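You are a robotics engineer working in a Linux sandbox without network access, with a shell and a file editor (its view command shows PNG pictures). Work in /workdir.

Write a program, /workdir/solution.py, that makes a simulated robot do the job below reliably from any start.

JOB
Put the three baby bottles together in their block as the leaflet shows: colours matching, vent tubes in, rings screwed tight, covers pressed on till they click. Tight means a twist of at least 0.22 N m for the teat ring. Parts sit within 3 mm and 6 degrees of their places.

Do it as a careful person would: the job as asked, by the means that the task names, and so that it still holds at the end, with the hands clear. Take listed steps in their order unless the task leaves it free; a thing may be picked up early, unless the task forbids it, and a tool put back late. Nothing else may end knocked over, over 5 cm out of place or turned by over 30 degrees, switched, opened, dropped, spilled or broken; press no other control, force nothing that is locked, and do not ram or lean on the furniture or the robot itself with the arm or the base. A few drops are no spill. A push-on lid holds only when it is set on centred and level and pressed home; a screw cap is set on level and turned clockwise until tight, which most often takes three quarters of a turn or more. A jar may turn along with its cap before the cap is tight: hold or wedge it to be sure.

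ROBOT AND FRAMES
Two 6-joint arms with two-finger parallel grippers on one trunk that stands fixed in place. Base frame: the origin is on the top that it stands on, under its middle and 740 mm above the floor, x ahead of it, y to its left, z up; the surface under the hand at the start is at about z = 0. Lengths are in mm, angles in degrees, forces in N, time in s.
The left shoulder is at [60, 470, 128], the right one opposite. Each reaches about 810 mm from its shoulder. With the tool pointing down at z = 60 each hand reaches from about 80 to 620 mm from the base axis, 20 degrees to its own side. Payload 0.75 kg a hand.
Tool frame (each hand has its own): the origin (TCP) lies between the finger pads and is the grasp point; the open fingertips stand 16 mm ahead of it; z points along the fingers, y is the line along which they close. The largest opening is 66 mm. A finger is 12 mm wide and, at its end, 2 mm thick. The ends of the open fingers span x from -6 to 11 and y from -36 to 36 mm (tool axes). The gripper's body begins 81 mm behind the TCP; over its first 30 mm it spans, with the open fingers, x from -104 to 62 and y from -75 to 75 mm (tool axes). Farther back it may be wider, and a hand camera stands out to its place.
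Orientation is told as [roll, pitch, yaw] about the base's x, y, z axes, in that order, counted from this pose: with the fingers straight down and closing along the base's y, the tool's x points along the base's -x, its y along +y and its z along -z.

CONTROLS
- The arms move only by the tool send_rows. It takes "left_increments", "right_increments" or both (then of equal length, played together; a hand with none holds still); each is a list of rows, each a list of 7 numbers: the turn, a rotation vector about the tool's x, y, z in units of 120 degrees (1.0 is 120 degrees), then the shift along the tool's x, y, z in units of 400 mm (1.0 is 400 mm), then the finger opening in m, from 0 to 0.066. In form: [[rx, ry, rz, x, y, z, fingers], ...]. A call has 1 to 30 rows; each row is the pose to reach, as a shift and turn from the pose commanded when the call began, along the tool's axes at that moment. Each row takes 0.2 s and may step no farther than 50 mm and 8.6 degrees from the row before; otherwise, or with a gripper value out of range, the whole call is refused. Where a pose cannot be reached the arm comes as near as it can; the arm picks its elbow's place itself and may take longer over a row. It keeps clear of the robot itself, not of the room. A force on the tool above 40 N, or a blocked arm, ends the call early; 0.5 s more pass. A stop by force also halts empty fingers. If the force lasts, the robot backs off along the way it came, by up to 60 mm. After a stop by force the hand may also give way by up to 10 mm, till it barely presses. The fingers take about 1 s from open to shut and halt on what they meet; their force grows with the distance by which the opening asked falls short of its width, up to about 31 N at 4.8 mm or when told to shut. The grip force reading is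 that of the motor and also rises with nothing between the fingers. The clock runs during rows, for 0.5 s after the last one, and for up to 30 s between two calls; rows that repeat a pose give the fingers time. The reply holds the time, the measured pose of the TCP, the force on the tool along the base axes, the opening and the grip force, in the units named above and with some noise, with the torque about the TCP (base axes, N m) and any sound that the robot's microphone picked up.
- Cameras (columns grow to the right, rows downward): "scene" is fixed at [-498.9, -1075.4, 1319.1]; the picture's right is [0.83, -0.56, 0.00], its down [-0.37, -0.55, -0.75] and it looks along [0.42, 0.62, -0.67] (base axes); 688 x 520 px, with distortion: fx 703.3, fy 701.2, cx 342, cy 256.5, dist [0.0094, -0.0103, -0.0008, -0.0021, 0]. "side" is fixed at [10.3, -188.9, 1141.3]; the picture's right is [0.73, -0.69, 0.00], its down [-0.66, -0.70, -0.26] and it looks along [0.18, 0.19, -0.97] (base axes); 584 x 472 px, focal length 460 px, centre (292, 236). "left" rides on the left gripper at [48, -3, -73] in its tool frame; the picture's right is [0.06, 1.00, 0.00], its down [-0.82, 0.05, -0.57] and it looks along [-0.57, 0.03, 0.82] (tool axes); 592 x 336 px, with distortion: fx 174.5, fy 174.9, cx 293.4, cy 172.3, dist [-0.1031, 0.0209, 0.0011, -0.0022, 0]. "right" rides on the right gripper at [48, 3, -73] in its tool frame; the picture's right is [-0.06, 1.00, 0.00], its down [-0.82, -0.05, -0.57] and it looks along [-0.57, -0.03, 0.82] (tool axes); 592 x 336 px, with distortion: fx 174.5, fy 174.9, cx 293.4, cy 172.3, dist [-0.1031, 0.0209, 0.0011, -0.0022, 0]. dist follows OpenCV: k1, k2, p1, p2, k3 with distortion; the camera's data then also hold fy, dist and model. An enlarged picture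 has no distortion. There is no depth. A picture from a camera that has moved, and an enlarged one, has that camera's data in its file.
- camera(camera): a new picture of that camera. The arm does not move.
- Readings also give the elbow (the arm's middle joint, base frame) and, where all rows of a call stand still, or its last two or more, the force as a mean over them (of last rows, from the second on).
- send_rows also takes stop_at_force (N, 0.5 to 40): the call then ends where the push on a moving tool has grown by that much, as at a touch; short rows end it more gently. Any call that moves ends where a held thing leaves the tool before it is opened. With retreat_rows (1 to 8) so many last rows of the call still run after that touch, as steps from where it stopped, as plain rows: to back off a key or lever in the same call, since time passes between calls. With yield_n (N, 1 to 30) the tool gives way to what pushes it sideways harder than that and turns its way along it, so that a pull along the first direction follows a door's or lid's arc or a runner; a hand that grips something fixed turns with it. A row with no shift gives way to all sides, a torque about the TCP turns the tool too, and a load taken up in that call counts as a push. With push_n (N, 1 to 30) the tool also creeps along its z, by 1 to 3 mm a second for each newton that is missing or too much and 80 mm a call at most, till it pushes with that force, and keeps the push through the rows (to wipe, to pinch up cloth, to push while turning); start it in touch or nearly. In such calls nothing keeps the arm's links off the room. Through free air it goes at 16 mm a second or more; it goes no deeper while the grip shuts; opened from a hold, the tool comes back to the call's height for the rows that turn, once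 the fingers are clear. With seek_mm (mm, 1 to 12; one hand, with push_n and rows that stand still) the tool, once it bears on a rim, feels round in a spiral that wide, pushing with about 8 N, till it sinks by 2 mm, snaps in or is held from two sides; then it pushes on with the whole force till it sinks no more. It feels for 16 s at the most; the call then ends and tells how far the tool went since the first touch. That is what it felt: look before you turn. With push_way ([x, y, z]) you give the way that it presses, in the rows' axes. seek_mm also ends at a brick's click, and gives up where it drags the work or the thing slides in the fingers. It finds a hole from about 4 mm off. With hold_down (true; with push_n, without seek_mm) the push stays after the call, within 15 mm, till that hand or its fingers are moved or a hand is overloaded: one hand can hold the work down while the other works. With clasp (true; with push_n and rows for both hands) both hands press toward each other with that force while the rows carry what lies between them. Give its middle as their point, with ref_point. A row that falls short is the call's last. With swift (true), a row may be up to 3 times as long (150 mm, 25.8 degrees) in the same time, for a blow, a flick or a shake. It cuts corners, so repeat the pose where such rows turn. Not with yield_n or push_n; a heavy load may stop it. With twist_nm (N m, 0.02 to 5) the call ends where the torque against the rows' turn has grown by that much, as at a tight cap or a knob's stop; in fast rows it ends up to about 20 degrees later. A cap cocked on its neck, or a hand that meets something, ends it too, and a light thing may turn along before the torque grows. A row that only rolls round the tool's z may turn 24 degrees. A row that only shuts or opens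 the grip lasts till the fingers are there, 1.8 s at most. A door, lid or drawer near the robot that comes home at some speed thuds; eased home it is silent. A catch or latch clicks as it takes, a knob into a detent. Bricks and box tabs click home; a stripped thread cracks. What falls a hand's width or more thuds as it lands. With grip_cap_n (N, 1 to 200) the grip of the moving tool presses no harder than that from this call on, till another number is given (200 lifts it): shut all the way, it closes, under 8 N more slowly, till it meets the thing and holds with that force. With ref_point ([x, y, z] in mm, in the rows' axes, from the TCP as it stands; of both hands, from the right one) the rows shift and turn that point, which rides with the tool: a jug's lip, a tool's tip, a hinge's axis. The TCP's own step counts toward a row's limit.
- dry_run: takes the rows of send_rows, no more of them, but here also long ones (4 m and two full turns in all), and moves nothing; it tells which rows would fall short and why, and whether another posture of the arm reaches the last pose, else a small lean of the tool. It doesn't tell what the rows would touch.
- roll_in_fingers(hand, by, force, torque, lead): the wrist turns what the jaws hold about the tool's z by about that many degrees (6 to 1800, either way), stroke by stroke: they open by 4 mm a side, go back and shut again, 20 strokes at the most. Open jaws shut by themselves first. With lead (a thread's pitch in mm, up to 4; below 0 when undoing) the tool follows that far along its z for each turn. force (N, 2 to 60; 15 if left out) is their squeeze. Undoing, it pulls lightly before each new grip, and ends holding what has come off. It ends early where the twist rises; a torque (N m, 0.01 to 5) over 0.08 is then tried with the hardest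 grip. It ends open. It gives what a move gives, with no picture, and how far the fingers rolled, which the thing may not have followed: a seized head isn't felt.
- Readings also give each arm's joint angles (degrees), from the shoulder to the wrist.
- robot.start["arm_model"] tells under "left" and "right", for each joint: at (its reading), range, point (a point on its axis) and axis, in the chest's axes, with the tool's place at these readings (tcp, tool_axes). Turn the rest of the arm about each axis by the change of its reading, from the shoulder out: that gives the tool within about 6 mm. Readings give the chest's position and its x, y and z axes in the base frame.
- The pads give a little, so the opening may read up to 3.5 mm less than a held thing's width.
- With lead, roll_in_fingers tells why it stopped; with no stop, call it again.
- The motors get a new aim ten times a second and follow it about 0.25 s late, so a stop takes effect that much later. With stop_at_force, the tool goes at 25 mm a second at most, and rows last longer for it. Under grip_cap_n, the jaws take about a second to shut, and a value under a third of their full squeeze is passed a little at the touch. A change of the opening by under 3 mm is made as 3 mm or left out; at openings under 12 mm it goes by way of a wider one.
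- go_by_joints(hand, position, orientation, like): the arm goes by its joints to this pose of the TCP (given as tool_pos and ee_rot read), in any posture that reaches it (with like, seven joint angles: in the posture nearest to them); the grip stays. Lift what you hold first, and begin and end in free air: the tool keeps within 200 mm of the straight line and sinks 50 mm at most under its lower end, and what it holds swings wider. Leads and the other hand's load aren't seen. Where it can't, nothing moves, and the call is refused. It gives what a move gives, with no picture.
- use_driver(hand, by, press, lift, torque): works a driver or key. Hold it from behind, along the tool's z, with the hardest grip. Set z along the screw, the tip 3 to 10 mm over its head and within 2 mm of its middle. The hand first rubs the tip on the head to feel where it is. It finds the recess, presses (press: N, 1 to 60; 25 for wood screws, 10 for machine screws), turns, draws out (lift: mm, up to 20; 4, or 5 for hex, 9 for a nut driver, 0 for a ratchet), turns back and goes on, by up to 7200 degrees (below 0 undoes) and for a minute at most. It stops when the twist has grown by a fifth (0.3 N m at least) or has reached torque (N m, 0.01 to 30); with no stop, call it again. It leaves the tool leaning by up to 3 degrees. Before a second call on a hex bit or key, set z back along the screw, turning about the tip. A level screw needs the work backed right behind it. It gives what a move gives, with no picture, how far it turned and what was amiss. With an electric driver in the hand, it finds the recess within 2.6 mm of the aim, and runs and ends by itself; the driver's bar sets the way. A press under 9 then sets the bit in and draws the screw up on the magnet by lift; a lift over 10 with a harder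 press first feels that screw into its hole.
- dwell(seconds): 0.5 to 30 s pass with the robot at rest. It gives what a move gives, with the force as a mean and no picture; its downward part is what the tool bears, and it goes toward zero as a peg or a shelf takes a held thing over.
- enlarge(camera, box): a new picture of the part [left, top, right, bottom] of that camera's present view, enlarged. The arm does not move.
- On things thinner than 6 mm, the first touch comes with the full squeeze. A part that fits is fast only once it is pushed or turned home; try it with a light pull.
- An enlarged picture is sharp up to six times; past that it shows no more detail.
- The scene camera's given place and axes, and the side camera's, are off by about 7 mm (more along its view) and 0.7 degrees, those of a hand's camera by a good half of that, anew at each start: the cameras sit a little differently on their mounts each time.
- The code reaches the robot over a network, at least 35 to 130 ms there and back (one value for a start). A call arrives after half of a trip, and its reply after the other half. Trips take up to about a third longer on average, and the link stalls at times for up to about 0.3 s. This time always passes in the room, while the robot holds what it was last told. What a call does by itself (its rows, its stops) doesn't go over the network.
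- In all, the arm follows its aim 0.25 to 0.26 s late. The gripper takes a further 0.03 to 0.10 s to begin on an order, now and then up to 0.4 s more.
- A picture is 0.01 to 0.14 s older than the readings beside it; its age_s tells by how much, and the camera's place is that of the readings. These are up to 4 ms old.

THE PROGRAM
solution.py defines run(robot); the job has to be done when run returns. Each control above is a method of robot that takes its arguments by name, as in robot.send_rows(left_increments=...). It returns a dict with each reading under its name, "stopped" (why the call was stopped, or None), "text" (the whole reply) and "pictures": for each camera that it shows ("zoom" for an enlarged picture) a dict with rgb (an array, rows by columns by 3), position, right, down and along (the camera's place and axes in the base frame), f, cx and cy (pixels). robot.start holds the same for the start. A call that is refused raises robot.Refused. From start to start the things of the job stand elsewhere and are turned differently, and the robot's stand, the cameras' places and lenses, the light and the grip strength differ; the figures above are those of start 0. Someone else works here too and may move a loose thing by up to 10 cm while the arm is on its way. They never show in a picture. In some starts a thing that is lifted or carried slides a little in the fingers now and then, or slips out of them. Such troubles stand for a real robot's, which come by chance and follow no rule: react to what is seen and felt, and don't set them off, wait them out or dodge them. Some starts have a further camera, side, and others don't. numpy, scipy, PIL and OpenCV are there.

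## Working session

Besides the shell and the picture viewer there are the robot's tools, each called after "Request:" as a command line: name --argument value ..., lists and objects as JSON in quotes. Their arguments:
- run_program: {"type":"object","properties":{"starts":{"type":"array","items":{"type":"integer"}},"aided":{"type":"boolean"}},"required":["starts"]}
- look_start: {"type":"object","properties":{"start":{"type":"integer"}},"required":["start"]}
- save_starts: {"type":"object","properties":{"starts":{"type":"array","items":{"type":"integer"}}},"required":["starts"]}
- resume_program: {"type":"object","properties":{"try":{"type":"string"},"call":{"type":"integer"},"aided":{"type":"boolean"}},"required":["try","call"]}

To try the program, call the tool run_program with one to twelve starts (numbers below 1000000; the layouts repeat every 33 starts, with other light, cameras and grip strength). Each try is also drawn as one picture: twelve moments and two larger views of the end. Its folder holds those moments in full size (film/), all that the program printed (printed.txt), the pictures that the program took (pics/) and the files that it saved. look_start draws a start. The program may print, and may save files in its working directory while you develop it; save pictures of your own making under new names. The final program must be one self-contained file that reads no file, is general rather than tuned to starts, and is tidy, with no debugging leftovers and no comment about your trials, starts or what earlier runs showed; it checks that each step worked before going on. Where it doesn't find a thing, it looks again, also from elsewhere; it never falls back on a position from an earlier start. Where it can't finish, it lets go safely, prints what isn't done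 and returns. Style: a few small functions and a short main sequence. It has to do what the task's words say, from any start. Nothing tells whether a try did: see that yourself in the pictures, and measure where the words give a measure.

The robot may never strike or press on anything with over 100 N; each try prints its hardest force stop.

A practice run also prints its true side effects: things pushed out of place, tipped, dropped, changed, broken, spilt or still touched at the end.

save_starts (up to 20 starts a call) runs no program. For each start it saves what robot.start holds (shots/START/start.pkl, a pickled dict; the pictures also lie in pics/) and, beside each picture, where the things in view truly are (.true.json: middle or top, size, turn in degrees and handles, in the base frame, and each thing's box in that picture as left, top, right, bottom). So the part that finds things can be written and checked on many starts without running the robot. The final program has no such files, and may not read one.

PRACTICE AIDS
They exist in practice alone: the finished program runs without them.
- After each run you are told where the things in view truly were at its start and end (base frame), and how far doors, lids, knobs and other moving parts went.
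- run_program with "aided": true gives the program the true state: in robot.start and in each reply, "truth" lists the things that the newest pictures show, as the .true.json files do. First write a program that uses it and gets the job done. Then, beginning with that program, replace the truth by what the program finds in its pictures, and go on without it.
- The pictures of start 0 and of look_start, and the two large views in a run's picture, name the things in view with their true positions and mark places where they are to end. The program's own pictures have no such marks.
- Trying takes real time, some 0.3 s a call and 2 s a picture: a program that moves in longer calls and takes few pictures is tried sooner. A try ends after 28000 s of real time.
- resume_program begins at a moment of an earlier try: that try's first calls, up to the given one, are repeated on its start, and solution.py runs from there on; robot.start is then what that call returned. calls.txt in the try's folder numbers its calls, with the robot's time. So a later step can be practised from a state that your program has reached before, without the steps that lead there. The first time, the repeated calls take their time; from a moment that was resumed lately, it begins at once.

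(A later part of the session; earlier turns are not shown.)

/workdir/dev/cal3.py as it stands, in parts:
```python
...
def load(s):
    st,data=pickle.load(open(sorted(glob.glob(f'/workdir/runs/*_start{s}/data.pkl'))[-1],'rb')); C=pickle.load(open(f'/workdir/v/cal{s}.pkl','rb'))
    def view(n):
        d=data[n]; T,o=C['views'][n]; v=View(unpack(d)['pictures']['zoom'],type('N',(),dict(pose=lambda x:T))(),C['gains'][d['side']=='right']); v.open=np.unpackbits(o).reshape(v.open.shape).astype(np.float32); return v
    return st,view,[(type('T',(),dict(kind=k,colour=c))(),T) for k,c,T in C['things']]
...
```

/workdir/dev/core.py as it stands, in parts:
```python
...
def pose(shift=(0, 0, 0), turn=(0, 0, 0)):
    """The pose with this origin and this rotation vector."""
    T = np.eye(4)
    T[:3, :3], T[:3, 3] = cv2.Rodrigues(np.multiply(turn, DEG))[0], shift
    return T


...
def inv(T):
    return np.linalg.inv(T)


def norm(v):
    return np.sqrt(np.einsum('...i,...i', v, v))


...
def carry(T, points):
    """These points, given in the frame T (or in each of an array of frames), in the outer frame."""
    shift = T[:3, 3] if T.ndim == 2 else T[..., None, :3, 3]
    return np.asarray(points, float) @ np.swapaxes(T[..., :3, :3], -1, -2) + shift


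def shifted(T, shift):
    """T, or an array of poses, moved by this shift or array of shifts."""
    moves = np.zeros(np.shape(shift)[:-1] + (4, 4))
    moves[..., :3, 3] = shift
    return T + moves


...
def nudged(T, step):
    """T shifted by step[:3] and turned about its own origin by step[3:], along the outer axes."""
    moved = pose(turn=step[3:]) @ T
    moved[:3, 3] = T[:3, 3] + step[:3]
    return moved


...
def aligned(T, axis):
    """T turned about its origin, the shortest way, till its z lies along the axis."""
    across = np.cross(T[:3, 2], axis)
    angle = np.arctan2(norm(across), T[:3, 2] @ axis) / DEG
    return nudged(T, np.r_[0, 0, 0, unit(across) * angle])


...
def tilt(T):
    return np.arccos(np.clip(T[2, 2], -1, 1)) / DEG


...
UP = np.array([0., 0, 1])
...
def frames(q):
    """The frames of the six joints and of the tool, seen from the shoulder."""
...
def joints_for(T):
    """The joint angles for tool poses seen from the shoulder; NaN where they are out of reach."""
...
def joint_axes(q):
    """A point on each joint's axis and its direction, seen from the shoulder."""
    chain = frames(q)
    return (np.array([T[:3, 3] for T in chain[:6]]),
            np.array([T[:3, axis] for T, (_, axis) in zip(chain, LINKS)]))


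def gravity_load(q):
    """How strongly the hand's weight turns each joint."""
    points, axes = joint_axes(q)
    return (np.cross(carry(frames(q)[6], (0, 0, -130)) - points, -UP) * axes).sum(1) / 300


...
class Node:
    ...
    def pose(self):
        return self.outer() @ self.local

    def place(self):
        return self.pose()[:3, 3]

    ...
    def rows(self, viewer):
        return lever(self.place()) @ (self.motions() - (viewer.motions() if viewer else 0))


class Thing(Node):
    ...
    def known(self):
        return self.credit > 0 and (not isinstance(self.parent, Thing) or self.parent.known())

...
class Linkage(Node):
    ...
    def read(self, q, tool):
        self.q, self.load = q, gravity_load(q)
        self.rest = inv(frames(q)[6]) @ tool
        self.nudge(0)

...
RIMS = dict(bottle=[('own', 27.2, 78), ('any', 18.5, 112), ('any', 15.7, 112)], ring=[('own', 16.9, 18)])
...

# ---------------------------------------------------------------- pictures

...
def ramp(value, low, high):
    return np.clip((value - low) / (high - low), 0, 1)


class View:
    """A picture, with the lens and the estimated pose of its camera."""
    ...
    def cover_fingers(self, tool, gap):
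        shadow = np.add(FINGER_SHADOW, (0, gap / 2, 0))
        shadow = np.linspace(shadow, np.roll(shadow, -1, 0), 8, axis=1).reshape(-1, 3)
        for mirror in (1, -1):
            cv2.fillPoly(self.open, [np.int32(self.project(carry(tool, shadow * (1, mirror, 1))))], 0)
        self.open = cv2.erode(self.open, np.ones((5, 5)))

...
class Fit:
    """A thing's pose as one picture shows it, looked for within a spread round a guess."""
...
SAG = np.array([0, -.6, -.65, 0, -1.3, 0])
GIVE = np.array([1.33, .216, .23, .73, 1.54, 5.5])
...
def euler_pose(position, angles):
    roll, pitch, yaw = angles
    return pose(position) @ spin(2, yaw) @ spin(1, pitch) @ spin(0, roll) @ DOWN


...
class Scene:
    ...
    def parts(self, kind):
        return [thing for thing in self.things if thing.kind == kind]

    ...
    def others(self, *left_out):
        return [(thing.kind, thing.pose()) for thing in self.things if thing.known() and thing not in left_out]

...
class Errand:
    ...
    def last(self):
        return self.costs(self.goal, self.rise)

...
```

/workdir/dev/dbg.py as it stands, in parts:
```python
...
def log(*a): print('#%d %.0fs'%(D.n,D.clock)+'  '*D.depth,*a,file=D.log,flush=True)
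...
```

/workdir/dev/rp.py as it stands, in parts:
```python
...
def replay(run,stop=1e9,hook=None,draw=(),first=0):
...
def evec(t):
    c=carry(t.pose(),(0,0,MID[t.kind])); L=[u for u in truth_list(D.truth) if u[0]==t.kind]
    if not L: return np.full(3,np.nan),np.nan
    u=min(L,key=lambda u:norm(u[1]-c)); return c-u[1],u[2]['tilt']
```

```bash
cd /workdir/dev; export OMP_NUM_THREADS=1 OPENBLAS_NUM_THREADS=1; cat > t50.py <<'E'
"""residual joint errors after fades"""
from rp import *
def resid(run):
    start,rec,ev=pickle.load(open('/workdir/runs/%s/rec.pkl'%run,'rb')); out=[]
    ats={int(l.split()[0][1:]) for l in open('/workdir/runs/%s/log.txt'%run) if '   at ' in l}
    org={s:pose(np.add(start['arm_model'][s]['point'][1],start['chest position'])) for s in('left','right')}
    rd=lambda r,s:joints_for(inv(org[s])@euler_pose(r[s+'_tool_pos'],r[s+'_ee_rot']))
    idle=lambda q:q+SAG*gravity_load(q)
    aim={s:idle(rd(start,s)) for s in org}; last={s:rd(start,s) for s in org}
    for n,(nm,k,r) in enumerate(rec,1):
        if nm!='send_rows': continue
        s='left' if 'left_increments' in k else 'right'; rows=np.array(k[s+'_increments'])
        F=np.array(r[s+'_wrist_force'],float); M=np.array(r[s+'_torque'],float); q=rd(r,s)
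        p,ax=joint_axes(q); tau=(np.cross(frames(q)[6][:3,3]-p,F/1000)*ax).sum(1)+ax@M
        if len(rows)>=10 and not r['stopped'] and np.abs(rows[-1]-rows[-2])[:6].max()>1e-4 and np.abs(rows[-1]-rows[-3])[:6].max()<.03:
            out.append((n,n in ats,*gravity_load(q),*(tau*GIVE),*np.sign(q-last[s]),norm(q-last[s])))
        last[s]=q
    return np.array(out)
if __name__=='__main__':
  np.set_printoptions(precision=2)
  for run in sys.argv[1:]:
    A=resid(run); free=A[A[:,1]==0]; L=free[:,2:8]; R=free[:,8:14]
    print(run,len(free),'rms',np.sqrt((R**2).mean(0)))
    for lo,hi in((0,1.1),(1.1,1.4),(1.4,1.7),(1.7,1.9),(1.9,3)):
        k=(abs(L[:,1])>=lo)&(abs(L[:,1])<hi)
        if k.sum()>3: print('   load',lo,hi,k.sum(),'mean',R[k].mean(0),'sd',R[k].std(0))
E
python3 t50.py 030_start33 030_start34 030_start49 028_start32 028_start16
```

```text
030_start33 195 rms [0.36 0.13 0.26 0.13 1.07 0.3 ]
   load 0 1.1 76 mean [ 0.01  0.02 -0.    0.03 -0.15  0.01] sd [0.28 0.08 0.21 0.16 0.61 0.32]
   load 1.1 1.4 64 mean [ 0.14  0.08  0.02  0.06 -0.23  0.16] sd [0.29 0.07 0.21 0.09 0.78 0.24]
   load 1.4 1.7 35 mean [ 0.01  0.08 -0.01  0.02 -0.37  0.16] sd [0.38 0.09 0.25 0.1  1.12 0.23]
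   load 1.7 1.9 17 mean [ 0.    0.05 -0.    0.01 -0.12  0.03] sd [0.57 0.29 0.5  0.09 2.43 0.25]
030_start34 78 rms [0.57 0.2  0.37 0.13 1.91 0.28]
   load 0 1.1 28 mean [-0.15  0.02 -0.03 -0.07 -0.25 -0.  ] sd [0.36 0.07 0.2  0.16 0.75 0.3 ]
   load 1.1 1.4 7 mean [-0.06  0.07  0.03 -0.02 -0.05  0.  ] sd [0.18 0.07 0.15 0.06 0.57 0.25]
   load 1.4 1.7 9 mean [ 0.13  0.05 -0.13  0.   -0.91  0.07] sd [0.56 0.15 0.34 0.14 1.4  0.19]
   load 1.7 1.9 14 mean [-0.2   0.03 -0.14  0.02 -1.06  0.16] sd [0.61 0.24 0.42 0.09 2.12 0.3 ]
   load 1.9 3 20 mean [-0.05  0.08 -0.07 -0.   -0.76  0.03] sd [0.77 0.31 0.51 0.09 2.73 0.22]
030_start49 239 rms [0.34 0.2  0.3  0.09 1.39 0.22]
   load 0 1.1 46 mean [-0.02  0.03 -0.01 -0.02 -0.24 -0.03] sd [0.27 0.05 0.18 0.11 0.6  0.26]
   load 1.1 1.4 52 mean [-0.02 -0.02 -0.05  0.04 -0.21  0.02] sd [0.31 0.29 0.27 0.1  0.84 0.22]
   load 1.4 1.7 68 mean [ 0.04  0.06 -0.07  0.02 -0.54  0.03] sd [0.28 0.13 0.29 0.08 1.32 0.21]
   load 1.7 1.9 73 mean [ 0.08  0.11  0.01  0.01 -0.35  0.08] sd [0.43 0.2  0.38 0.08 1.87 0.17]
028_start32 233 rms [0.31 0.15 0.32 0.09 1.46 0.26]
   load 0 1.1 44 mean [-0.03  0.05  0.04 -0.01 -0.04 -0.06] sd [0.23 0.05 0.2  0.1  0.62 0.28]
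   load 1.1 1.4 50 mean [ 0.07  0.04 -0.07  0.01 -0.43  0.1 ] sd [0.28 0.07 0.22 0.1  0.8  0.29]
   load 1.4 1.7 109 mean [ 0.04  0.08 -0.04  0.01 -0.53  0.1 ] sd [0.31 0.14 0.34 0.08 1.48 0.21]
   load 1.7 1.9 29 mean [ 0.03  0.16  0.04  0.02 -0.31  0.14] sd [0.44 0.22 0.45 0.09 2.29 0.24]
028_start16 268 rms [0.36 0.15 0.33 0.1  1.62 0.24]
   load 0 1.1 55 mean [-0.03  0.03 -0.03 -0.01 -0.24 -0.06] sd [0.21 0.05 0.18 0.12 0.6  0.28]
   load 1.1 1.4 49 mean [ 0.12  0.07 -0.01  0.06 -0.28  0.07] sd [0.28 0.09 0.25 0.09 1.02 0.21]
   load 1.4 1.7 126 mean [ 0.06  0.07 -0.06  0.01 -0.63  0.06] sd [0.38 0.15 0.35 0.09 1.72 0.24]
   load 1.7 1.9 38 mean [ 0.12  0.07 -0.09  0.03 -0.77  0.08] sd [0.45 0.23 0.43 0.09 2.19 0.16]
```

```bash
cd /workdir/dev; export OMP_NUM_THREADS=1 OPENBLAS_NUM_THREADS=1; cat > t51.py <<'E'
"""exact command chain: residuals after fades"""
from rp import *
from scipy.optimize import least_squares
from scipy.spatial.transform import Rotation as Ro
def chain(run):
    start,rec,ev=pickle.load(open('/workdir/runs/%s/rec.pkl'%run,'rb')); segs={}
    ats={int(l.split()[0][1:]) for l in open('/workdir/runs/%s/log.txt'%run) if '   at ' in l}
    org={s:pose(np.add(start['arm_model'][s]['point'][1],start['chest position'])) for s in('left','right')}
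    rd=lambda r,s:inv(org[s])@euler_pose(r[s+'_tool_pos'],r[s+'_ee_rot'])
    cmd={s:rd(start,s) for s in org}; seg={s:0 for s in org}; last={s:joints_for(cmd[s]) for s in org}; first={(s,0):cmd[s] for s in org}
    for n,(nm,k,r) in enumerate(rec,1):
        if nm!='send_rows': continue
        s='left' if 'left_increments' in k else 'right'; rows=np.array(k[s+'_increments']); T=rd(r,s); q=joints_for(T)
        step=np.eye(4); step[:3,:3]=Ro.from_rotvec(rows[-1,:3]*120,degrees=True).as_matrix(); step[:3,3]=rows[-1,3:6]*400
        cmd[s]=cmd[s]@step
        if r['stopped']: seg[s]+=1; cmd[s]=first[s,seg[s]]=T; last[s]=q; continue
        nxt=rec[n] if n<len(rec) else None
        fade=len(rows)>=3 and 1e-4<np.abs(rows[-1]-rows[-2])[:6].max()<.012 and np.abs(rows[-1]-rows[-3])[:6].max()<.014 and (len(rows)!=3) and (rows[-1]-rows[-2])[:6]@(rows[-2]-rows[-3])[:6]<0
        if fade:
            segs.setdefault((s,seg[s]),[]).append(dict(n=n,at=n in ats,cmd=cmd[s],q=q,dq=q-last[s],gap=r[s+'_finger_gap'],open=rows[-1,6],F=r[s+'_wrist_force'])); last[s]=q
    return segs,first
def fitseg(L,T0):
    C=np.array([u['cmd'] for u in L]); Q=np.array([u['q'] for u in L]); G=np.array([gravity_load(q) for q in Q]); free=np.array([not u['at'] for u in L])
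    res=lambda x:np.nan_to_num(Q+SAG*G-joints_for(T0@nudged(np.eye(4),x)@inv(T0)@C))
    x=least_squares(lambda x:np.r_[(res(x)[free]/[.2,.3,.4,.3,.4,.3]).ravel(),x/[8,8,8,2,2,2]],np.zeros(6),loss='soft_l1').x
    return x,res(x),G,free
if __name__=='__main__':
  np.set_printoptions(precision=2)
  for run in sys.argv[1:]:
    segs,first=chain(run); RR=[];GG=[]
    for key,L in segs.items():
        if len(L)<6: continue
        x,R,G,free=fitseg(L,first[key]); q0=joints_for(first[key]); T1=first[key]@nudged(np.eye(4),x)
        print(run,key,len(L),'cmd0-q0',joints_for(T1)-q0,'sag',SAG*gravity_load(q0)); RR.append(R[free]); GG.append(G[free])
    R=np.vstack(RR); G=np.vstack(GG)
    for lo,hi in((0,1.1),(1.1,1.4),(1.4,1.7),(1.7,1.9),(1.9,3)):
        k=(abs(G[:,1])>=lo)&(abs(G[:,1])<hi)
        if k.sum()>3: print('   load',lo,hi,k.sum(),'mean',R[k].mean(0),'sd',R[k].std(0))
E
python3 t51.py 030_start33 030_start34 030_start49 028_start32
```

```text
030_start33 ('right', 0) 50 cmd0-q0 [ 0.23 -0.76 -0.31 -0.31 -0.23 -0.07] sag [ 0.   -0.68 -0.65  0.    0.01  0.  ]
030_start33 ('left', 0) 94 cmd0-q0 [ 0.04 -0.57 -0.53  0.02  0.05 -0.05] sag [ 0.   -0.66 -0.65 -0.    0.01 -0.  ]
030_start33 ('left', 2) 18 cmd0-q0 [ 0.08 -0.72 -0.54 -0.    0.02 -0.36] sag [ 0.   -0.84 -0.63  0.   -0.    0.  ]
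030_start33 ('left', 4) 9 cmd0-q0 [ 0.08 -0.5  -0.5   0.03 -0.08 -0.36] sag [ 0.   -0.67 -0.62  0.   -0.    0.  ]
030_start33 ('left', 6) 20 cmd0-q0 [ 0.09 -0.59 -0.43 -0.01 -0.07 -0.5 ] sag [ 0.   -0.69 -0.62  0.    0.   -0.  ]
030_start33 ('left', 8) 19 cmd0-q0 [ 0.04 -0.34 -0.46  0.03  0.19 -0.45] sag [ 0.   -0.52 -0.62  0.   -0.    0.  ]
   load 0 1.1 71 mean [-0.03 -0.12 -0.07  0.02 -0.01  0.06] sd [0.26 0.16 0.15 0.17 0.12 0.24]
   load 1.1 1.4 56 mean [-0.02  0.07 -0.03  0.01 -0.01  0.02] sd [0.11 0.12 0.18 0.13 0.14 0.13]
   load 1.4 1.7 36 mean [ 0.01  0.21  0.04  0.03 -0.06 -0.  ] sd [0.1  0.14 0.23 0.11 0.2  0.13]
   load 1.7 1.9 17 mean [ 0.04  0.18  0.07 -0.16 -0.09  0.06] sd [0.09 0.25 0.26 0.14 0.24 0.1 ]
   load 1.9 3 4 mean [ 0.11  0.18  0.09  0.1  -0.09 -0.06] sd [0.02 0.24 0.31 0.1  0.14 0.09]
030_start34 ('right', 0) 28 cmd0-q0 [ 0.09 -0.61 -0.44 -0.02 -0.1  -0.  ] sag [ 0.   -0.6  -0.6   0.    0.01  0.  ]
030_start34 ('left', 0) 64 cmd0-q0 [ 0.03 -1.26 -0.07 -0.02 -0.34 -0.02] sag [ 0.   -1.03 -0.62 -0.    0.01 -0.  ]
   load 0 1.1 27 mean [-0.03 -0.08 -0.11 -0.06  0.05  0.06] sd [0.22 0.2  0.2  0.21 0.17 0.34]
   load 1.1 1.4 7 mean [ 0.03  0.    0.13 -0.05 -0.05  0.08] sd [0.04 0.2  0.21 0.11 0.17 0.13]
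   load 1.4 1.7 9 mean [ 0.05  0.39 -0.1  -0.09  0.06  0.01] sd [0.08 0.13 0.35 0.17 0.28 0.1 ]
   load 1.7 1.9 14 mean [ 0.04  0.06  0.39  0.03 -0.21  0.01] sd [0.1  0.22 0.48 0.14 0.23 0.14]
   load 1.9 3 20 mean [-0.02  0.35 -0.06 -0.05  0.06  0.06] sd [0.12 0.19 0.58 0.16 0.35 0.19]
030_start49 ('right', 0) 44 cmd0-q0 [ 0.02 -0.58 -0.5  -0.06 -0.1  -0.08] sag [ 0.   -0.72 -0.63 -0.    0.01 -0.  ]
030_start49 ('left', 0) 175 cmd0-q0 [-0.02 -1.01 -0.38 -0.   -0.08 -0.08] sag [ 0.   -0.95 -0.64  0.    0.01 -0.  ]
030_start49 ('right', 2) 15 cmd0-q0 [ 0.06 -0.86 -0.26 -0.09 -0.29 -0.35] sag [ 0.   -1.02 -0.65  0.    0.    0.  ]
030_start49 ('right', 4) 6 cmd0-q0 [ 0.05 -0.74 -0.62 -0.1   0.11 -0.33] sag [ 0.   -1.02 -0.65  0.    0.   -0.  ]
030_start49 ('right', 6) 20 cmd0-q0 [-0.04 -0.72 -0.68  0.04  0.   -0.41] sag [ 0.   -1.03 -0.65  0.    0.   -0.  ]
030_start49 ('right', 8) 87 cmd0-q0 [ 0.2  -0.6  -0.74  0.08  0.23 -0.48] sag [ 0.   -0.86 -0.63  0.    0.   -0.  ]
   load 0 1.1 44 mean [-0.01 -0.07 -0.09  0.   -0.   -0.04] sd [0.17 0.15 0.15 0.14 0.16 0.18]
   load 1.1 1.4 48 mean [-0.05 -0.21  0.13  0.04 -0.15  0.07] sd [0.11 0.47 0.29 0.13 0.21 0.12]
   load 1.4 1.7 63 mean [ 0.    0.12 -0.09 -0.02  0.06  0.02] sd [0.07 0.17 0.23 0.12 0.18 0.13]
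   load 1.7 1.9 68 mean [ 0.03  0.13  0.09 -0.01 -0.02  0.05] sd [0.08 0.26 0.41 0.1  0.32 0.13]
028_start32 ('right', 0) 69 cmd0-q0 [ 0.14 -0.7  -0.37 -0.13 -0.16  0.11] sag [ 0.   -0.81 -0.65 -0.    0.01 -0.  ]
028_start32 ('left', 0) 89 cmd0-q0 [ 0.08 -0.75 -0.59 -0.02 -0.02  0.05] sag [ 0.   -0.9  -0.64 -0.    0.01 -0.  ]
028_start32 ('right', 2) 27 cmd0-q0 [ 0.   -0.35 -0.53 -0.04  0.   -0.3 ] sag [ 0.   -0.68 -0.61 -0.    0.01 -0.  ]
028_start32 ('right', 4) 78 cmd0-q0 [ 0.09 -0.77 -0.29  0.06 -0.11 -0.43] sag [ 0.   -0.87 -0.63 -0.    0.01  0.  ]
   load 0 1.1 41 mean [ 0.02 -0.07 -0.09 -0.05  0.06  0.05] sd [0.18 0.13 0.14 0.11 0.19 0.2 ]
   load 1.1 1.4 47 mean [-0.03 -0.05 -0.02 -0.05  0.01 -0.07] sd [0.1  0.15 0.15 0.12 0.14 0.16]
   load 1.4 1.7 98 mean [ 0.01  0.14  0.08  0.01 -0.02  0.  ] sd [0.08 0.19 0.25 0.1  0.18 0.13]
   load 1.7 1.9 29 mean [-0.01  0.22  0.08  0.08 -0.03  0.01] sd [0.07 0.19 0.42 0.17 0.33 0.18]
```

```bash
cd /workdir/dev; export OMP_NUM_THREADS=1 OPENBLAS_NUM_THREADS=1; cat > t52.py <<'E'
from t51 import *
np.set_printoptions(precision=2)
runs='030_start33 030_start34 030_start49 028_start32 028_start16 028_start0 028_start1 027_start0 027_start3 027_start5'.split()
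SEG=[]
for run in runs:
    segs,first=chain(run)
    for key,L in segs.items():
        if len(L)<6: continue
        for u in L: u['g']=gravity_load(u['q'])
        SEG.append((run,key,L,first[key]))
pickle.dump(SEG,open('/tmp/seg.pkl','wb'))
# regression with per-segment offsets fitted
X=[];Y=[]
for run,key,L,T0 in SEG:
    x,R,G,free=fitseg(L,T0)
    for u,r,g,f in zip(L,R,G,free):
        if f: X.append([*g,*u['q'],*u['dq'],u['open']==0]); Y.append(r)
X=np.array(X);Y=np.array(Y); print(len(X),Y.std(0))
for j in range(6):
    for nm,F in dict(load=[X[:,j]],sign=[X[:,j],np.tanh(X[:,12+j]/1.)],all=[X[:,j],np.tanh(X[:,12+j]/1.),X[:,1],X[:,2],X[:,4],X[:,18]]).items():
        A=np.c_[np.ones(len(X)),np.transpose(F)]; k=abs(Y[:,j])<1.3; c=np.linalg.lstsq(A[k],Y[k,j],rcond=None)[0]; print(j,nm,c,'%.3f -> %.3f'%(Y[k,j].std(),(Y[k,j]-A[k]@c).std()))
E
python3 t52.py
```

```text
1830 [0.13 0.23 0.26 0.13 0.2  0.17]
0 load [0. 0.] 0.128 -> 0.128
0 sign [0.   0.   0.01] 0.128 -> 0.128
0 all [ 0.36  0.    0.01  0.02 -0.39  0.32  0.  ] 0.128 -> 0.126
1 load [-0.34  0.31] 0.225 -> 0.185
1 sign [-0.34  0.31 -0.  ] 0.225 -> 0.185
1 all [-0.44  0.15 -0.    0.15  0.11 -0.34  0.02] 0.225 -> 0.185
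2 load [-0.2   0.21] 0.241 -> 0.240
2 sign [-0.2  0.2 -0. ] 0.241 -> 0.240
2 all [-0.13 -0.02  0.01  0.12 -0.02  0.09  0.02] 0.241 -> 0.235
3 load [-0.01  1.79] 0.125 -> 0.118
3 sign [-0.01  1.88  0.02] 0.125 -> 0.118
3 all [-0.05  1.86  0.02  0.02  0.02 -0.23 -0.01] 0.125 -> 0.117
4 load [-0.01 -0.04] 0.203 -> 0.203
4 sign [-0.01 -0.04  0.02] 0.203 -> 0.202
4 all [ 0.03  0.    0.02 -0.03  0.    0.    0.01] 0.203 -> 0.202
5 load [ 0.02 -0.  ] 0.165 -> 0.165
5 sign [0.02 0.   0.  ] 0.165 -> 0.165
5 all [ 0.01 -0.    0.   -0.01  0.03  0.14 -0.01] 0.165 -> 0.165
```

```bash
cd /workdir/dev; export OMP_NUM_THREADS=1 OPENBLAS_NUM_THREADS=1; cat > t53.py <<'E'
from t51 import *
np.set_printoptions(precision=2)
SEG=pickle.load(open('/tmp/seg.pkl','rb'))
def tip(q): return carry(frames(q)[6],(0,0,30))
def sim(sag,const,mode,small,large,stuck=1):
    E=[]
    for run,key,L,T0 in SEG:
        q0=joints_for(T0); idle=lambda q,g:q+sag*g+const
        X=frames(q0+stuck*(SAG*gravity_load(q0)))[6]@inv(T0); b=np.zeros(6); cnt=0
        for u in L:
            c=joints_for(X@u['cmd']); r=idle(u['q'],u['g'])-c   # what was truly needed minus what was sent
            if not np.isfinite(r).all(): continue
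            e=tip(u['q'])-tip(u['q']-(r-b)); d=norm(u['dq']); w=ramp(d,3,15)
            if not u['at']:
                E.append((d,u['g'][1],*e))
                if mode=='rigid':
                    t=small+(large-small)*w; X=frames(c+t*r)[6]@inv(u['cmd'])
                elif mode=='joint':
                    t=small+(large-small)*w; b=b+t*(r-b)
                elif mode=='avg':
                    cnt+=1; t=max(small+(large-small)*w,1/(cnt+1)); X=frames(c+t*r)[6]@inv(u['cmd'])
    E=np.array(E); out=''
    for k in (E[:,0]<12,(E[:,0]<12)&(E[:,1]>1.65),E[:,0]>12):
        e=np.clip(E[k,2:],-6,6); out+=' | n%d xy %.2f z %.2f'%(k.sum(),np.sqrt((e[:,:2]**2).sum(1).mean()),np.sqrt((e[:,2]**2).mean()))
    return out
Z=np.zeros(6); S2=np.array([0,-.9,-.65,-1.8,-1.3,0]); C2=np.array([0,.35,0,0,0,0])
print('now      ',sim(SAG,Z,'rigid',.5,1))
for sm,lg in((.5,1),(.3,.6),(.3,.3),(.2,.2),(.1,.1)):
    print('rigid',sm,lg,sim(S2,C2,'rigid',sm,lg)); print('joint',sm,lg,sim(S2,C2,'joint',sm,lg)); print('avg  ',sm,lg,sim(S2,C2,'avg',sm,lg),flush=True)
E
python3 t53.py
```

```text
now        | n874 xy 1.34 z 1.75 | n291 xy 1.38 z 2.28 | n956 xy 1.48 z 1.91
rigid 0.5 1  | n874 xy 1.34 z 1.74 | n291 xy 1.38 z 2.26 | n956 xy 1.47 z 1.68
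joint 0.5 1  | n874 xy 1.34 z 1.74 | n291 xy 1.39 z 2.26 | n955 xy 1.65 z 1.82
avg   0.5 1  | n874 xy 1.34 z 1.74 | n291 xy 1.38 z 2.26 | n956 xy 1.47 z 1.68
rigid 0.3 0.6  | n874 xy 1.25 z 1.60 | n291 xy 1.25 z 2.02 | n956 xy 1.27 z 1.53
joint 0.3 0.6  | n874 xy 1.28 z 1.60 | n291 xy 1.29 z 2.01 | n955 xy 1.49 z 1.66
avg   0.3 0.6  | n874 xy 1.25 z 1.60 | n291 xy 1.25 z 2.02 | n956 xy 1.26 z 1.53
rigid 0.3 0.3  | n874 xy 1.22 z 1.56 | n291 xy 1.22 z 1.92 | n956 xy 1.20 z 1.50
joint 0.3 0.3  | n874 xy 1.30 z 1.58 | n291 xy 1.32 z 1.94 | n955 xy 1.43 z 1.60
avg   0.3 0.3  | n874 xy 1.21 z 1.55 | n291 xy 1.22 z 1.91 | n956 xy 1.19 z 1.49
rigid 0.2 0.2  | n874 xy 1.22 z 1.56 | n291 xy 1.24 z 1.92 | n956 xy 1.18 z 1.49
joint 0.2 0.2  | n874 xy 1.34 z 1.59 | n291 xy 1.37 z 1.96 | n955 xy 1.40 z 1.57
avg   0.2 0.2  | n874 xy 1.21 z 1.54 | n291 xy 1.21 z 1.88 | n956 xy 1.17 z 1.46
rigid 0.1 0.1  | n874 xy 1.25 z 1.60 | n291 xy 1.31 z 2.02 | n956 xy 1.19 z 1.52
joint 0.1 0.1  | n874 xy 1.39 z 1.64 | n291 xy 1.46 z 2.07 | n955 xy 1.36 z 1.58
avg   0.1 0.1  | n874 xy 1.21 z 1.53 | n291 xy 1.21 z 1.88 | n956 xy 1.16 z 1.45
```

```bash
cd /workdir; cat src/45_search.py; cat dev/ed.py; sed -n 1,74p src/10_geom.py
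```

```text
# ---------------------------------------------------------------- finding things in a picture

# For each kind: the height of its middle, the tilts at which it can rest, the least share of its edges to be met.
MIDDLE = dict(block=30, stand=84, leaflet=0, bottle=54, tube=72, ring=9, cover=25)
RESTS = dict(bottle=(0, 90), tube=(0, 78.5), ring=(0, 117), cover=(0, 90, 180))
CONVINCING = dict(block=.7, stand=.82, leaflet=.85, bottle=.58, tube=.63, ring=.59, cover=.72)


def resting(kind, lean):
    """The pose of a thing that rests on the table at this tilt, with its middle over the origin."""
    T = spin(1, lean) @ pose(-MIDDLE[kind] * UP)
    return shifted(T, -UP * carry(T, surface(kind) if lean else [(0, 0, 0)])[:, 2].min())


def unexplained(view, points, others):
    """Those of these points that lie neither in a known thing nor in line with one."""
    for kind, T in others:
        behind = points + (0 if kind in BOXES else 80) * unit(points - view.eye)
        points = points[~blocks_view(kind, T, behind, view.eye) & (distance(kind, T, points) > 4)]
    return points


def stands_apart(view, kind, T, others):
    """Whether a thing at this pose is neither inside a known thing nor just a picture of one."""
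    if kind in BODIES and room_for(carry(T, surface(kind)), others).min() < -9:
        return False
    return len(unexplained(view, carry(T, [MIDDLE[kind] * UP]), others)) > 0


def spots_for(view, thing, height, step):
    """The points at this height where the picture shows the thing's colour."""
    bounds = np.s_[300:640:step, -400:400:step] if thing.kind == 'leaflet' else np.s_[-90:660:step, -740:720:step]
    spots = np.mgrid[bounds].reshape(2, -1).T
    spots = np.c_[spots, np.full(len(spots), height)]
    if thing.kind == 'leaflet':
        return spots
    shows = view.share(thing.colour) * view.open * (view.pale() if thing.colour == 'white' else 1)
    shows = cv2.dilate(shows, np.ones((int(view.focal[0] * dict(bottle=.17, ring=.08).get(thing.kind, .012)),) * 2))
    return spots[(sample(shows, view.project(spots)) > .5) & (unit(view.eye - spots)[:, 2] > .6)]


def contrast(view, thing, poses, width):
    """For each pose, how far the thing's colour lies inside its outline and not outside."""
    pieces = outline(thing, np.array([0, -50, 2000.] if thing.kind in BOXES else [250., 0, 350]))
    points, out = (np.vstack([p[i] for p in pieces if p[0] == thing.colour]) for i in (1, 2))
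    points, out = (a[::len(a) // 30 + 1] for a in (points, out))
    inner, outer = (view.project(carry(poses, points + side * out)) for side in (-min(width, 3), width))
    share = view.share(thing.colour)
    if thing.colour == 'white':
        brighter = (sample(view.hsv[2], inner) + 1) / (sample(view.hsv[2], outer) + 1)
        score = sample(share, inner) * ramp(brighter, 1.03, 1.2)
    else:
        score = np.maximum(sample(share, inner) - sample(share, outer), 0)
    return (score * sample(view.open, outer)).mean(1)


def likely_poses(view, thing, lean, others):
    """A few rough poses at which the picture may show the thing, resting at this tilt."""
    rest, step = resting(thing.kind, lean), 8 if thing.kind in BOXES else 4
    spots = unexplained(view, spots_for(view, thing, carry(rest, MIDDLE[thing.kind] * UP)[2], step), others)
    yaws = (np.arange(-115, -64, 3) if thing.kind == 'leaflet' else np.arange(0, 180, 5) if thing.kind in BOXES
            else np.arange(0, 360, 10) if lean % 180 else np.zeros(1))
    poses = shifted(spin(2, yaws) @ rest, spots[:, None] * (1, 1, 0)).reshape(-1, 4, 4)
    if not len(poses):
        return
    if thing.kind in BODIES:
        eye = np.einsum('ni,nij->nj', view.eye - poses[:, :3, 3], poses[:, :3, :3])
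        poses = poses @ spin(2, np.arctan2(eye[:, 1], eye[:, 0]) / DEG)
    scores = np.concatenate([contrast(view, thing, poses[i:i + 4000], step) for i in range(0, len(poses), 4000)])
    middles = carry(poses, [MIDDLE[thing.kind] * UP])[:, 0]
    for _ in range(7):
        best = np.argmax(scores)
        if scores[best] < .2:
            return
        yield poses[best]
        scores[norm(middles - middles[best]) < 4 * step] = 0


def search(view, thing, others, leans, riders):
    """The best convincing fit of the thing on the table, with what rides on it, if this picture has one."""
    askew = 5 if len(leans) > 1 else 2.5
    spread, best, most = np.diag([6, 6, 6, askew, askew, 4]) ** 2, None, 0
    in_sight = .4 if riders else .52 if thing.kind in ('leaflet', 'tube') else .68
    for lean in leans:
        for T in likely_poses(view, thing, lean, others):
            if thing.kind == 'block' and T[:3, 0] @ thing.pose()[:3, 0] < 0:
                T = T @ spin(2, 180)
            fit = Fit(view, thing, T, spread, others + [(kind, T @ local) for kind, local in riders])
            convincing = fit.share > thing.convincing * (.85 if riders else 1) and fit.shown > in_sight
            if convincing and fit.stretch < 4.5 and stands_apart(view, thing.kind, fit.T, others):
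                merit = fit.share * (2 + fit.shown) - fit.stretch / 20
                best, most = (fit, merit) if merit > most else (best, most)
    return best
def sub(f,a,b,n=1):
    f='/workdir/'+f if '/' in f else __import__('glob').glob('/workdir/src/%s*'%f)[0]
    s=open(f).read(); assert s.count(a)>=1,(f,a); open(f,'w').write(s.replace(a,b) if n==0 else s.replace(a,b,n))
def cut(f,a,b,new):
    f='/workdir/'+f if '/' in f else __import__('glob').glob('/workdir/src/%s*'%f)[0]
    s=open(f).read(); i=s.index(a); j=s.index(b,i+1) if b else len(s); open(f,'w').write(s[:i]+new+s[j:])
"""Put three vented baby bottles together in their block.

Lengths are in mm and angles in degrees. A pose is a 4 x 4 matrix. The hand cameras feed one Kalman
filter that holds the poses of all parts together with the errors of both arms.
"""
import contextlib
import functools
import itertools

import cv2
import numpy as np

DEG = np.pi / 180


# ---------------------------------------------------------------- geometry

def pose(shift=(0, 0, 0), turn=(0, 0, 0)):
    """The pose with this origin and this rotation vector."""
    T = np.eye(4)
    T[:3, :3], T[:3, 3] = cv2.Rodrigues(np.multiply(turn, DEG))[0], shift
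    return T


def spin(axis, angle):
    """Turns about the x, y or z axis (0, 1, 2), for one angle or an array of them."""
    angle = np.multiply(angle, DEG)
    T = np.zeros(angle.shape + (4, 4))
    i, j = (axis + 1) % 3, (axis + 2) % 3
    T[..., axis, axis] = T[..., 3, 3] = 1
    T[..., i, i] = T[..., j, j] = np.cos(angle)
    T[..., j, i], T[..., i, j] = np.sin(angle), -np.sin(angle)
    return T


def inv(T):
    return np.linalg.inv(T)


def norm(v):
    return np.sqrt(np.einsum('...i,...i', v, v))


def unit(v):
    return v / np.maximum(norm(v), 1e-9)[..., None]


def carry(T, points):
    """These points, given in the frame T (or in each of an array of frames), in the outer frame."""
    shift = T[:3, 3] if T.ndim == 2 else T[..., None, :3, 3]
    return np.asarray(points, float) @ np.swapaxes(T[..., :3, :3], -1, -2) + shift


def shifted(T, shift):
    """T, or an array of poses, moved by this shift or array of shifts."""
    moves = np.zeros(np.shape(shift)[:-1] + (4, 4))
    moves[..., :3, 3] = shift
    return T + moves


def rotvec(T):
    return cv2.Rodrigues(np.ascontiguousarray(T[:3, :3]))[0].ravel() / DEG


def nudged(T, step):
    """T shifted by step[:3] and turned about its own origin by step[3:], along the outer axes."""
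    moved = pose(turn=step[3:]) @ T
    moved[:3, 3] = T[:3, 3] + step[:3]
    return moved


def step_between(A, B):
    return np.r_[B[:3, 3] - A[:3, 3], rotvec(B[:3, :3] @ A[:3, :3].T)]
```

```bash
cd /workdir/dev; export OMP_NUM_THREADS=1 OPENBLAS_NUM_THREADS=1; cp core.py core_030.py; cat > t54.py <<'E'
"""collect views of rings (on bottles and held) with the true pose"""
from rp import *
def one(run):
    out=[]
    def hook(S,n,arm,v,fits,R):
        for t in S.parts('ring'):
            if not t.known() or not t.seen or norm(t.place()-v.eye)>175: continue
            e,tl=evec(t)
            if not np.isfinite(e).all() or norm(e)>12: continue
            ez=e[2]-(evec(S.block)[0][2] if 0 else 0)
            where='held' if t is arm.held else 'on' if t.parent else 'table'
            if where=='held' and n%3: continue
            out.append(dict(run=run,n=n,where=where,colour=t.colour,T=t.pose(),e=e,tilt=tl,others=S.others(t),cam=v.T,pic=R.rec[n-1][2]['pictures'][arm.side] if arm.side in R.rec[n-1][2]['pictures'] else None,file=R.file[n],gains=arm.gains,tool=arm.tool.pose(),gap=arm.gap,covered=any(c.parent is t for c in S.things)))
    try: replay(run,STOPAT.get(run,1e9),hook)
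    except Exception as e: print(run,repr(e))
    return out
STOPAT={'028_start0':390,'027_start0':330,'027_start5':400,'030_start49':545}
if __name__=='__main__':
    from multiprocessing import Pool
    A=sum(Pool(2).map(one,sys.argv[1:],1),[]); pickle.dump(A,open('/workdir/dev/rings.pkl','wb')); print(len(A))
E
time python3 t54.py 030_start33 030_start49 028_start32 028_start16 028_start0 027_start0 027_start5
```

```text
207
real	2m17.484s
user	4m15.489s
sys	0m1.589s
```

```bash
cd /workdir/dev; export OMP_NUM_THREADS=1 OPENBLAS_NUM_THREADS=1; cat > t55.py <<'E'
import rp
from rp import *
np.set_printoptions(precision=2)
A=[a for a in pickle.load(open('rings.pkl','rb')) if a['pic'] and not a['covered']]
class Cam:
    def __init__(s,T): s.T=T
    def pose(s): return s.T
class Th: kind='ring'; credit=3
V=[]
for a in A:
    v=View(dict(a['pic'],rgb=cv2.imread(a['file'])[:,:,::-1].copy()),Cam(a['cam']),a['gains']); v.cover_fingers(a['tool'],a['gap']); V.append(v)
def test(name):
    R={}
    for a,v in zip(A,V):
        t=Th(); t.colour=a['colour']; T=shifted(a['T'],-a['e'][2]*UP)
        if a['tilt']<2: T=aligned(T,UP)
        for dz in (-2,3):
            f=Fit(v,t,shifted(T,dz*UP),np.diag([2.5,2.5,3,2,2,1])**2,a['others'])
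            if f.met>10: R.setdefault(a['where'],[]).append((f.T[2,3]-T[2,3],norm((f.T-T)[:2,3]),tilt(inv(T)@f.T),f.share))
    print(name,' | '.join('%s n%d z %.1f+-%.1f max %.1f xy %.2f tilt %.2f share %.2f/%.2f'%(k,len(r),r[:,0].mean(),r[:,0].std(),abs(r[:,0]).max(),r[:,1].mean(),np.sqrt((r[:,2]**2).mean()),r[:,3].mean(),np.percentile(r[:,3],5)) for k,r in ((k,np.array(r)) for k,r in sorted(R.items()))),flush=True)
test('base')
o0=rp.outline
def var(f):
    def o(thing,eye): return f(o0(thing,eye))
    rp.outline=o
E0=np.zeros((0,3))
var(lambda P:[(c,E0,E0) if i in(1,3) else (c,p,o) for i,(c,p,o) in enumerate(P)]); test('no ledge faint')
var(lambda P:[(c,E0,E0) if i in(1,2,3) else (c,p,o) for i,(c,p,o) in enumerate(P)]); test('no ledge')
var(lambda P:[(c,E0,E0) if c=='faint' else (c,p,o) for i,(c,p,o) in enumerate(P)]); test('no faint')
for r in (17.2,17.5):
    RIMS['ring']=[('own',r,18)]
    var(lambda P:[(c,E0,E0) if i in(1,3) else (c,p,o) for i,(c,p,o) in enumerate(P)]); test('no ledge faint %.1f'%r)
E
time python3 t55.py
```

```text
base held n108 z -0.3+-1.0 max 2.9 xy 0.20 tilt 0.83 share 0.77/0.67 | on n216 z 2.2+-1.9 max 8.9 xy 0.75 tilt 0.98 share 0.72/0.59 | table n90 z 0.6+-1.5 max 7.2 xy 0.54 tilt 0.47 share 0.73/0.61
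no ledge faint held n108 z -0.2+-1.0 max 3.3 xy 0.23 tilt 0.82 share 0.77/0.67 | on n216 z 1.9+-1.7 max 7.3 xy 0.73 tilt 0.86 share 0.72/0.59 | table n90 z 0.7+-1.3 max 4.7 xy 0.52 tilt 0.53 share 0.73/0.61
no ledge held n108 z -0.4+-0.7 max 2.3 xy 0.25 tilt 0.99 share 0.82/0.68 | on n216 z 0.6+-1.3 max 5.3 xy 0.63 tilt 0.74 share 0.76/0.62 | table n90 z -0.4+-0.7 max 2.1 xy 0.34 tilt 0.50 share 0.81/0.69
no faint held n108 z -0.2+-0.9 max 2.2 xy 0.20 tilt 0.79 share 0.77/0.67 | on n216 z 2.0+-1.7 max 6.7 xy 0.74 tilt 1.01 share 0.72/0.59 | table n90 z 0.8+-1.4 max 5.2 xy 0.54 tilt 1.16 share 0.73/0.62
no ledge faint 17.2 held n108 z -0.5+-1.0 max 3.1 xy 0.25 tilt 0.93 share 0.77/0.68 | on n216 z 1.6+-1.6 max 6.6 xy 0.68 tilt 1.05 share 0.72/0.59 | table n90 z 0.3+-1.2 max 4.3 xy 0.43 tilt 0.58 share 0.72/0.61
no ledge faint 17.5 held n108 z -0.8+-0.9 max 2.3 xy 0.30 tilt 0.97 share 0.76/0.66 | on n216 z 1.4+-1.6 max 5.9 xy 0.66 tilt 1.47 share 0.71/0.58 | table n90 z -0.1+-1.1 max 3.8 xy 0.36 tilt 0.65 share 0.72/0.61
real	0m50.294s
user	0m48.632s
sys	0m1.503s
```

```bash
cd /workdir/dev; export OMP_NUM_THREADS=1 OPENBLAS_NUM_THREADS=1; python3 - <<'E'
s=open('t55.py').read(); s=s[:s.index("test('base')")]
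s+='''
for R,r in((24.4,16.9),(24.6,16.9),(24.4,17.1),(24.4,16.6),(24.7,17.1)):
    SILHOUETTES['ring']=[('own',[(R,0),(R,12)]),('cream',[(5,46.7),(6,49),(3,52.7)])]; RIMS['ring']=[('own',r,18)]; test('%s %s'%(R,r))
'''
exec(s)
E
```

```text
24.4 16.9 held n108 z -0.4+-0.7 max 2.3 xy 0.25 tilt 0.99 share 0.82/0.68 | on n216 z 0.6+-1.3 max 5.3 xy 0.63 tilt 0.74 share 0.76/0.62 | table n90 z -0.4+-0.7 max 2.1 xy 0.34 tilt 0.50 share 0.81/0.69
24.6 16.9 held n108 z -0.6+-0.7 max 2.4 xy 0.29 tilt 0.97 share 0.82/0.68 | on n216 z 0.2+-1.3 max 4.7 xy 0.62 tilt 0.81 share 0.76/0.62 | table n90 z -0.7+-0.7 max 2.4 xy 0.32 tilt 0.50 share 0.80/0.69
24.4 17.1 held n108 z -0.6+-0.7 max 2.1 xy 0.28 tilt 1.00 share 0.82/0.67 | on n216 z 0.4+-1.3 max 5.6 xy 0.64 tilt 0.84 share 0.76/0.62 | table n90 z -0.6+-0.7 max 2.4 xy 0.32 tilt 0.70 share 0.80/0.69
24.4 16.6 held n108 z -0.1+-0.7 max 2.3 xy 0.24 tilt 0.97 share 0.83/0.70 | on n216 z 0.9+-1.3 max 5.0 xy 0.63 tilt 0.74 share 0.76/0.61 | table n90 z 0.0+-0.7 max 2.0 xy 0.41 tilt 0.48 share 0.80/0.69
24.7 17.1 held n108 z -0.9+-0.6 max 2.3 xy 0.38 tilt 0.94 share 0.82/0.67 | on n216 z -0.2+-1.3 max 4.2 xy 0.65 tilt 0.91 share 0.76/0.62 | table n90 z -1.1+-0.7 max 3.0 xy 0.35 tilt 0.56 share 0.80/0.69
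```

```bash
cd /workdir/dev; export OMP_NUM_THREADS=1 OPENBLAS_NUM_THREADS=1; python3 - <<'E'
s=open('t53.py').read(); s=s[:s.index("print('now")].replace("q0+stuck*(SAG*gravity_load(q0))","idle(q0,gravity_load(q0))")
s+='''
for S,C in((S2,C2),(np.array([0,-.8,-.6,-1.8,-1.3,0]),np.array([0,.3,0,0,0,0])),(np.array([0,-.85,-.5,-1.8,-1.3,0]),np.array([0,.45,0,0,0,0]))):
  for m,t in(('rigid',.3),('avg',.2)): print(S,C,m,t,sim(S,C,m,t,t),flush=True)
'''
exec(s)
E
```

```text
[ 0.   -0.9  -0.65 -1.8  -1.3   0.  ] [0.   0.35 0.   0.   0.   0.  ] rigid 0.3  | n874 xy 1.21 z 1.57 | n291 xy 1.22 z 1.94 | n956 xy 1.20 z 1.52
[ 0.   -0.9  -0.65 -1.8  -1.3   0.  ] [0.   0.35 0.   0.   0.   0.  ] avg 0.2  | n874 xy 1.21 z 1.56 | n291 xy 1.21 z 1.91 | n956 xy 1.17 z 1.47
[ 0.  -0.8 -0.6 -1.8 -1.3  0. ] [0.  0.3 0.  0.  0.  0. ] rigid 0.3  | n874 xy 1.21 z 1.60 | n291 xy 1.22 z 1.99 | n956 xy 1.20 z 1.60
[ 0.  -0.8 -0.6 -1.8 -1.3  0. ] [0.  0.3 0.  0.  0.  0. ] avg 0.2  | n874 xy 1.20 z 1.60 | n291 xy 1.21 z 1.98 | n956 xy 1.17 z 1.56
[ 0.   -0.85 -0.5  -1.8  -1.3   0.  ] [0.   0.45 0.   0.   0.   0.  ] rigid 0.3  | n874 xy 1.22 z 1.60 | n291 xy 1.23 z 1.98 | n956 xy 1.21 z 1.63
[ 0.   -0.85 -0.5  -1.8  -1.3   0.  ] [0.   0.45 0.   0.   0.   0.  ] avg 0.2  | n874 xy 1.21 z 1.60 | n291 xy 1.22 z 1.97 | n956 xy 1.19 z 1.59
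```

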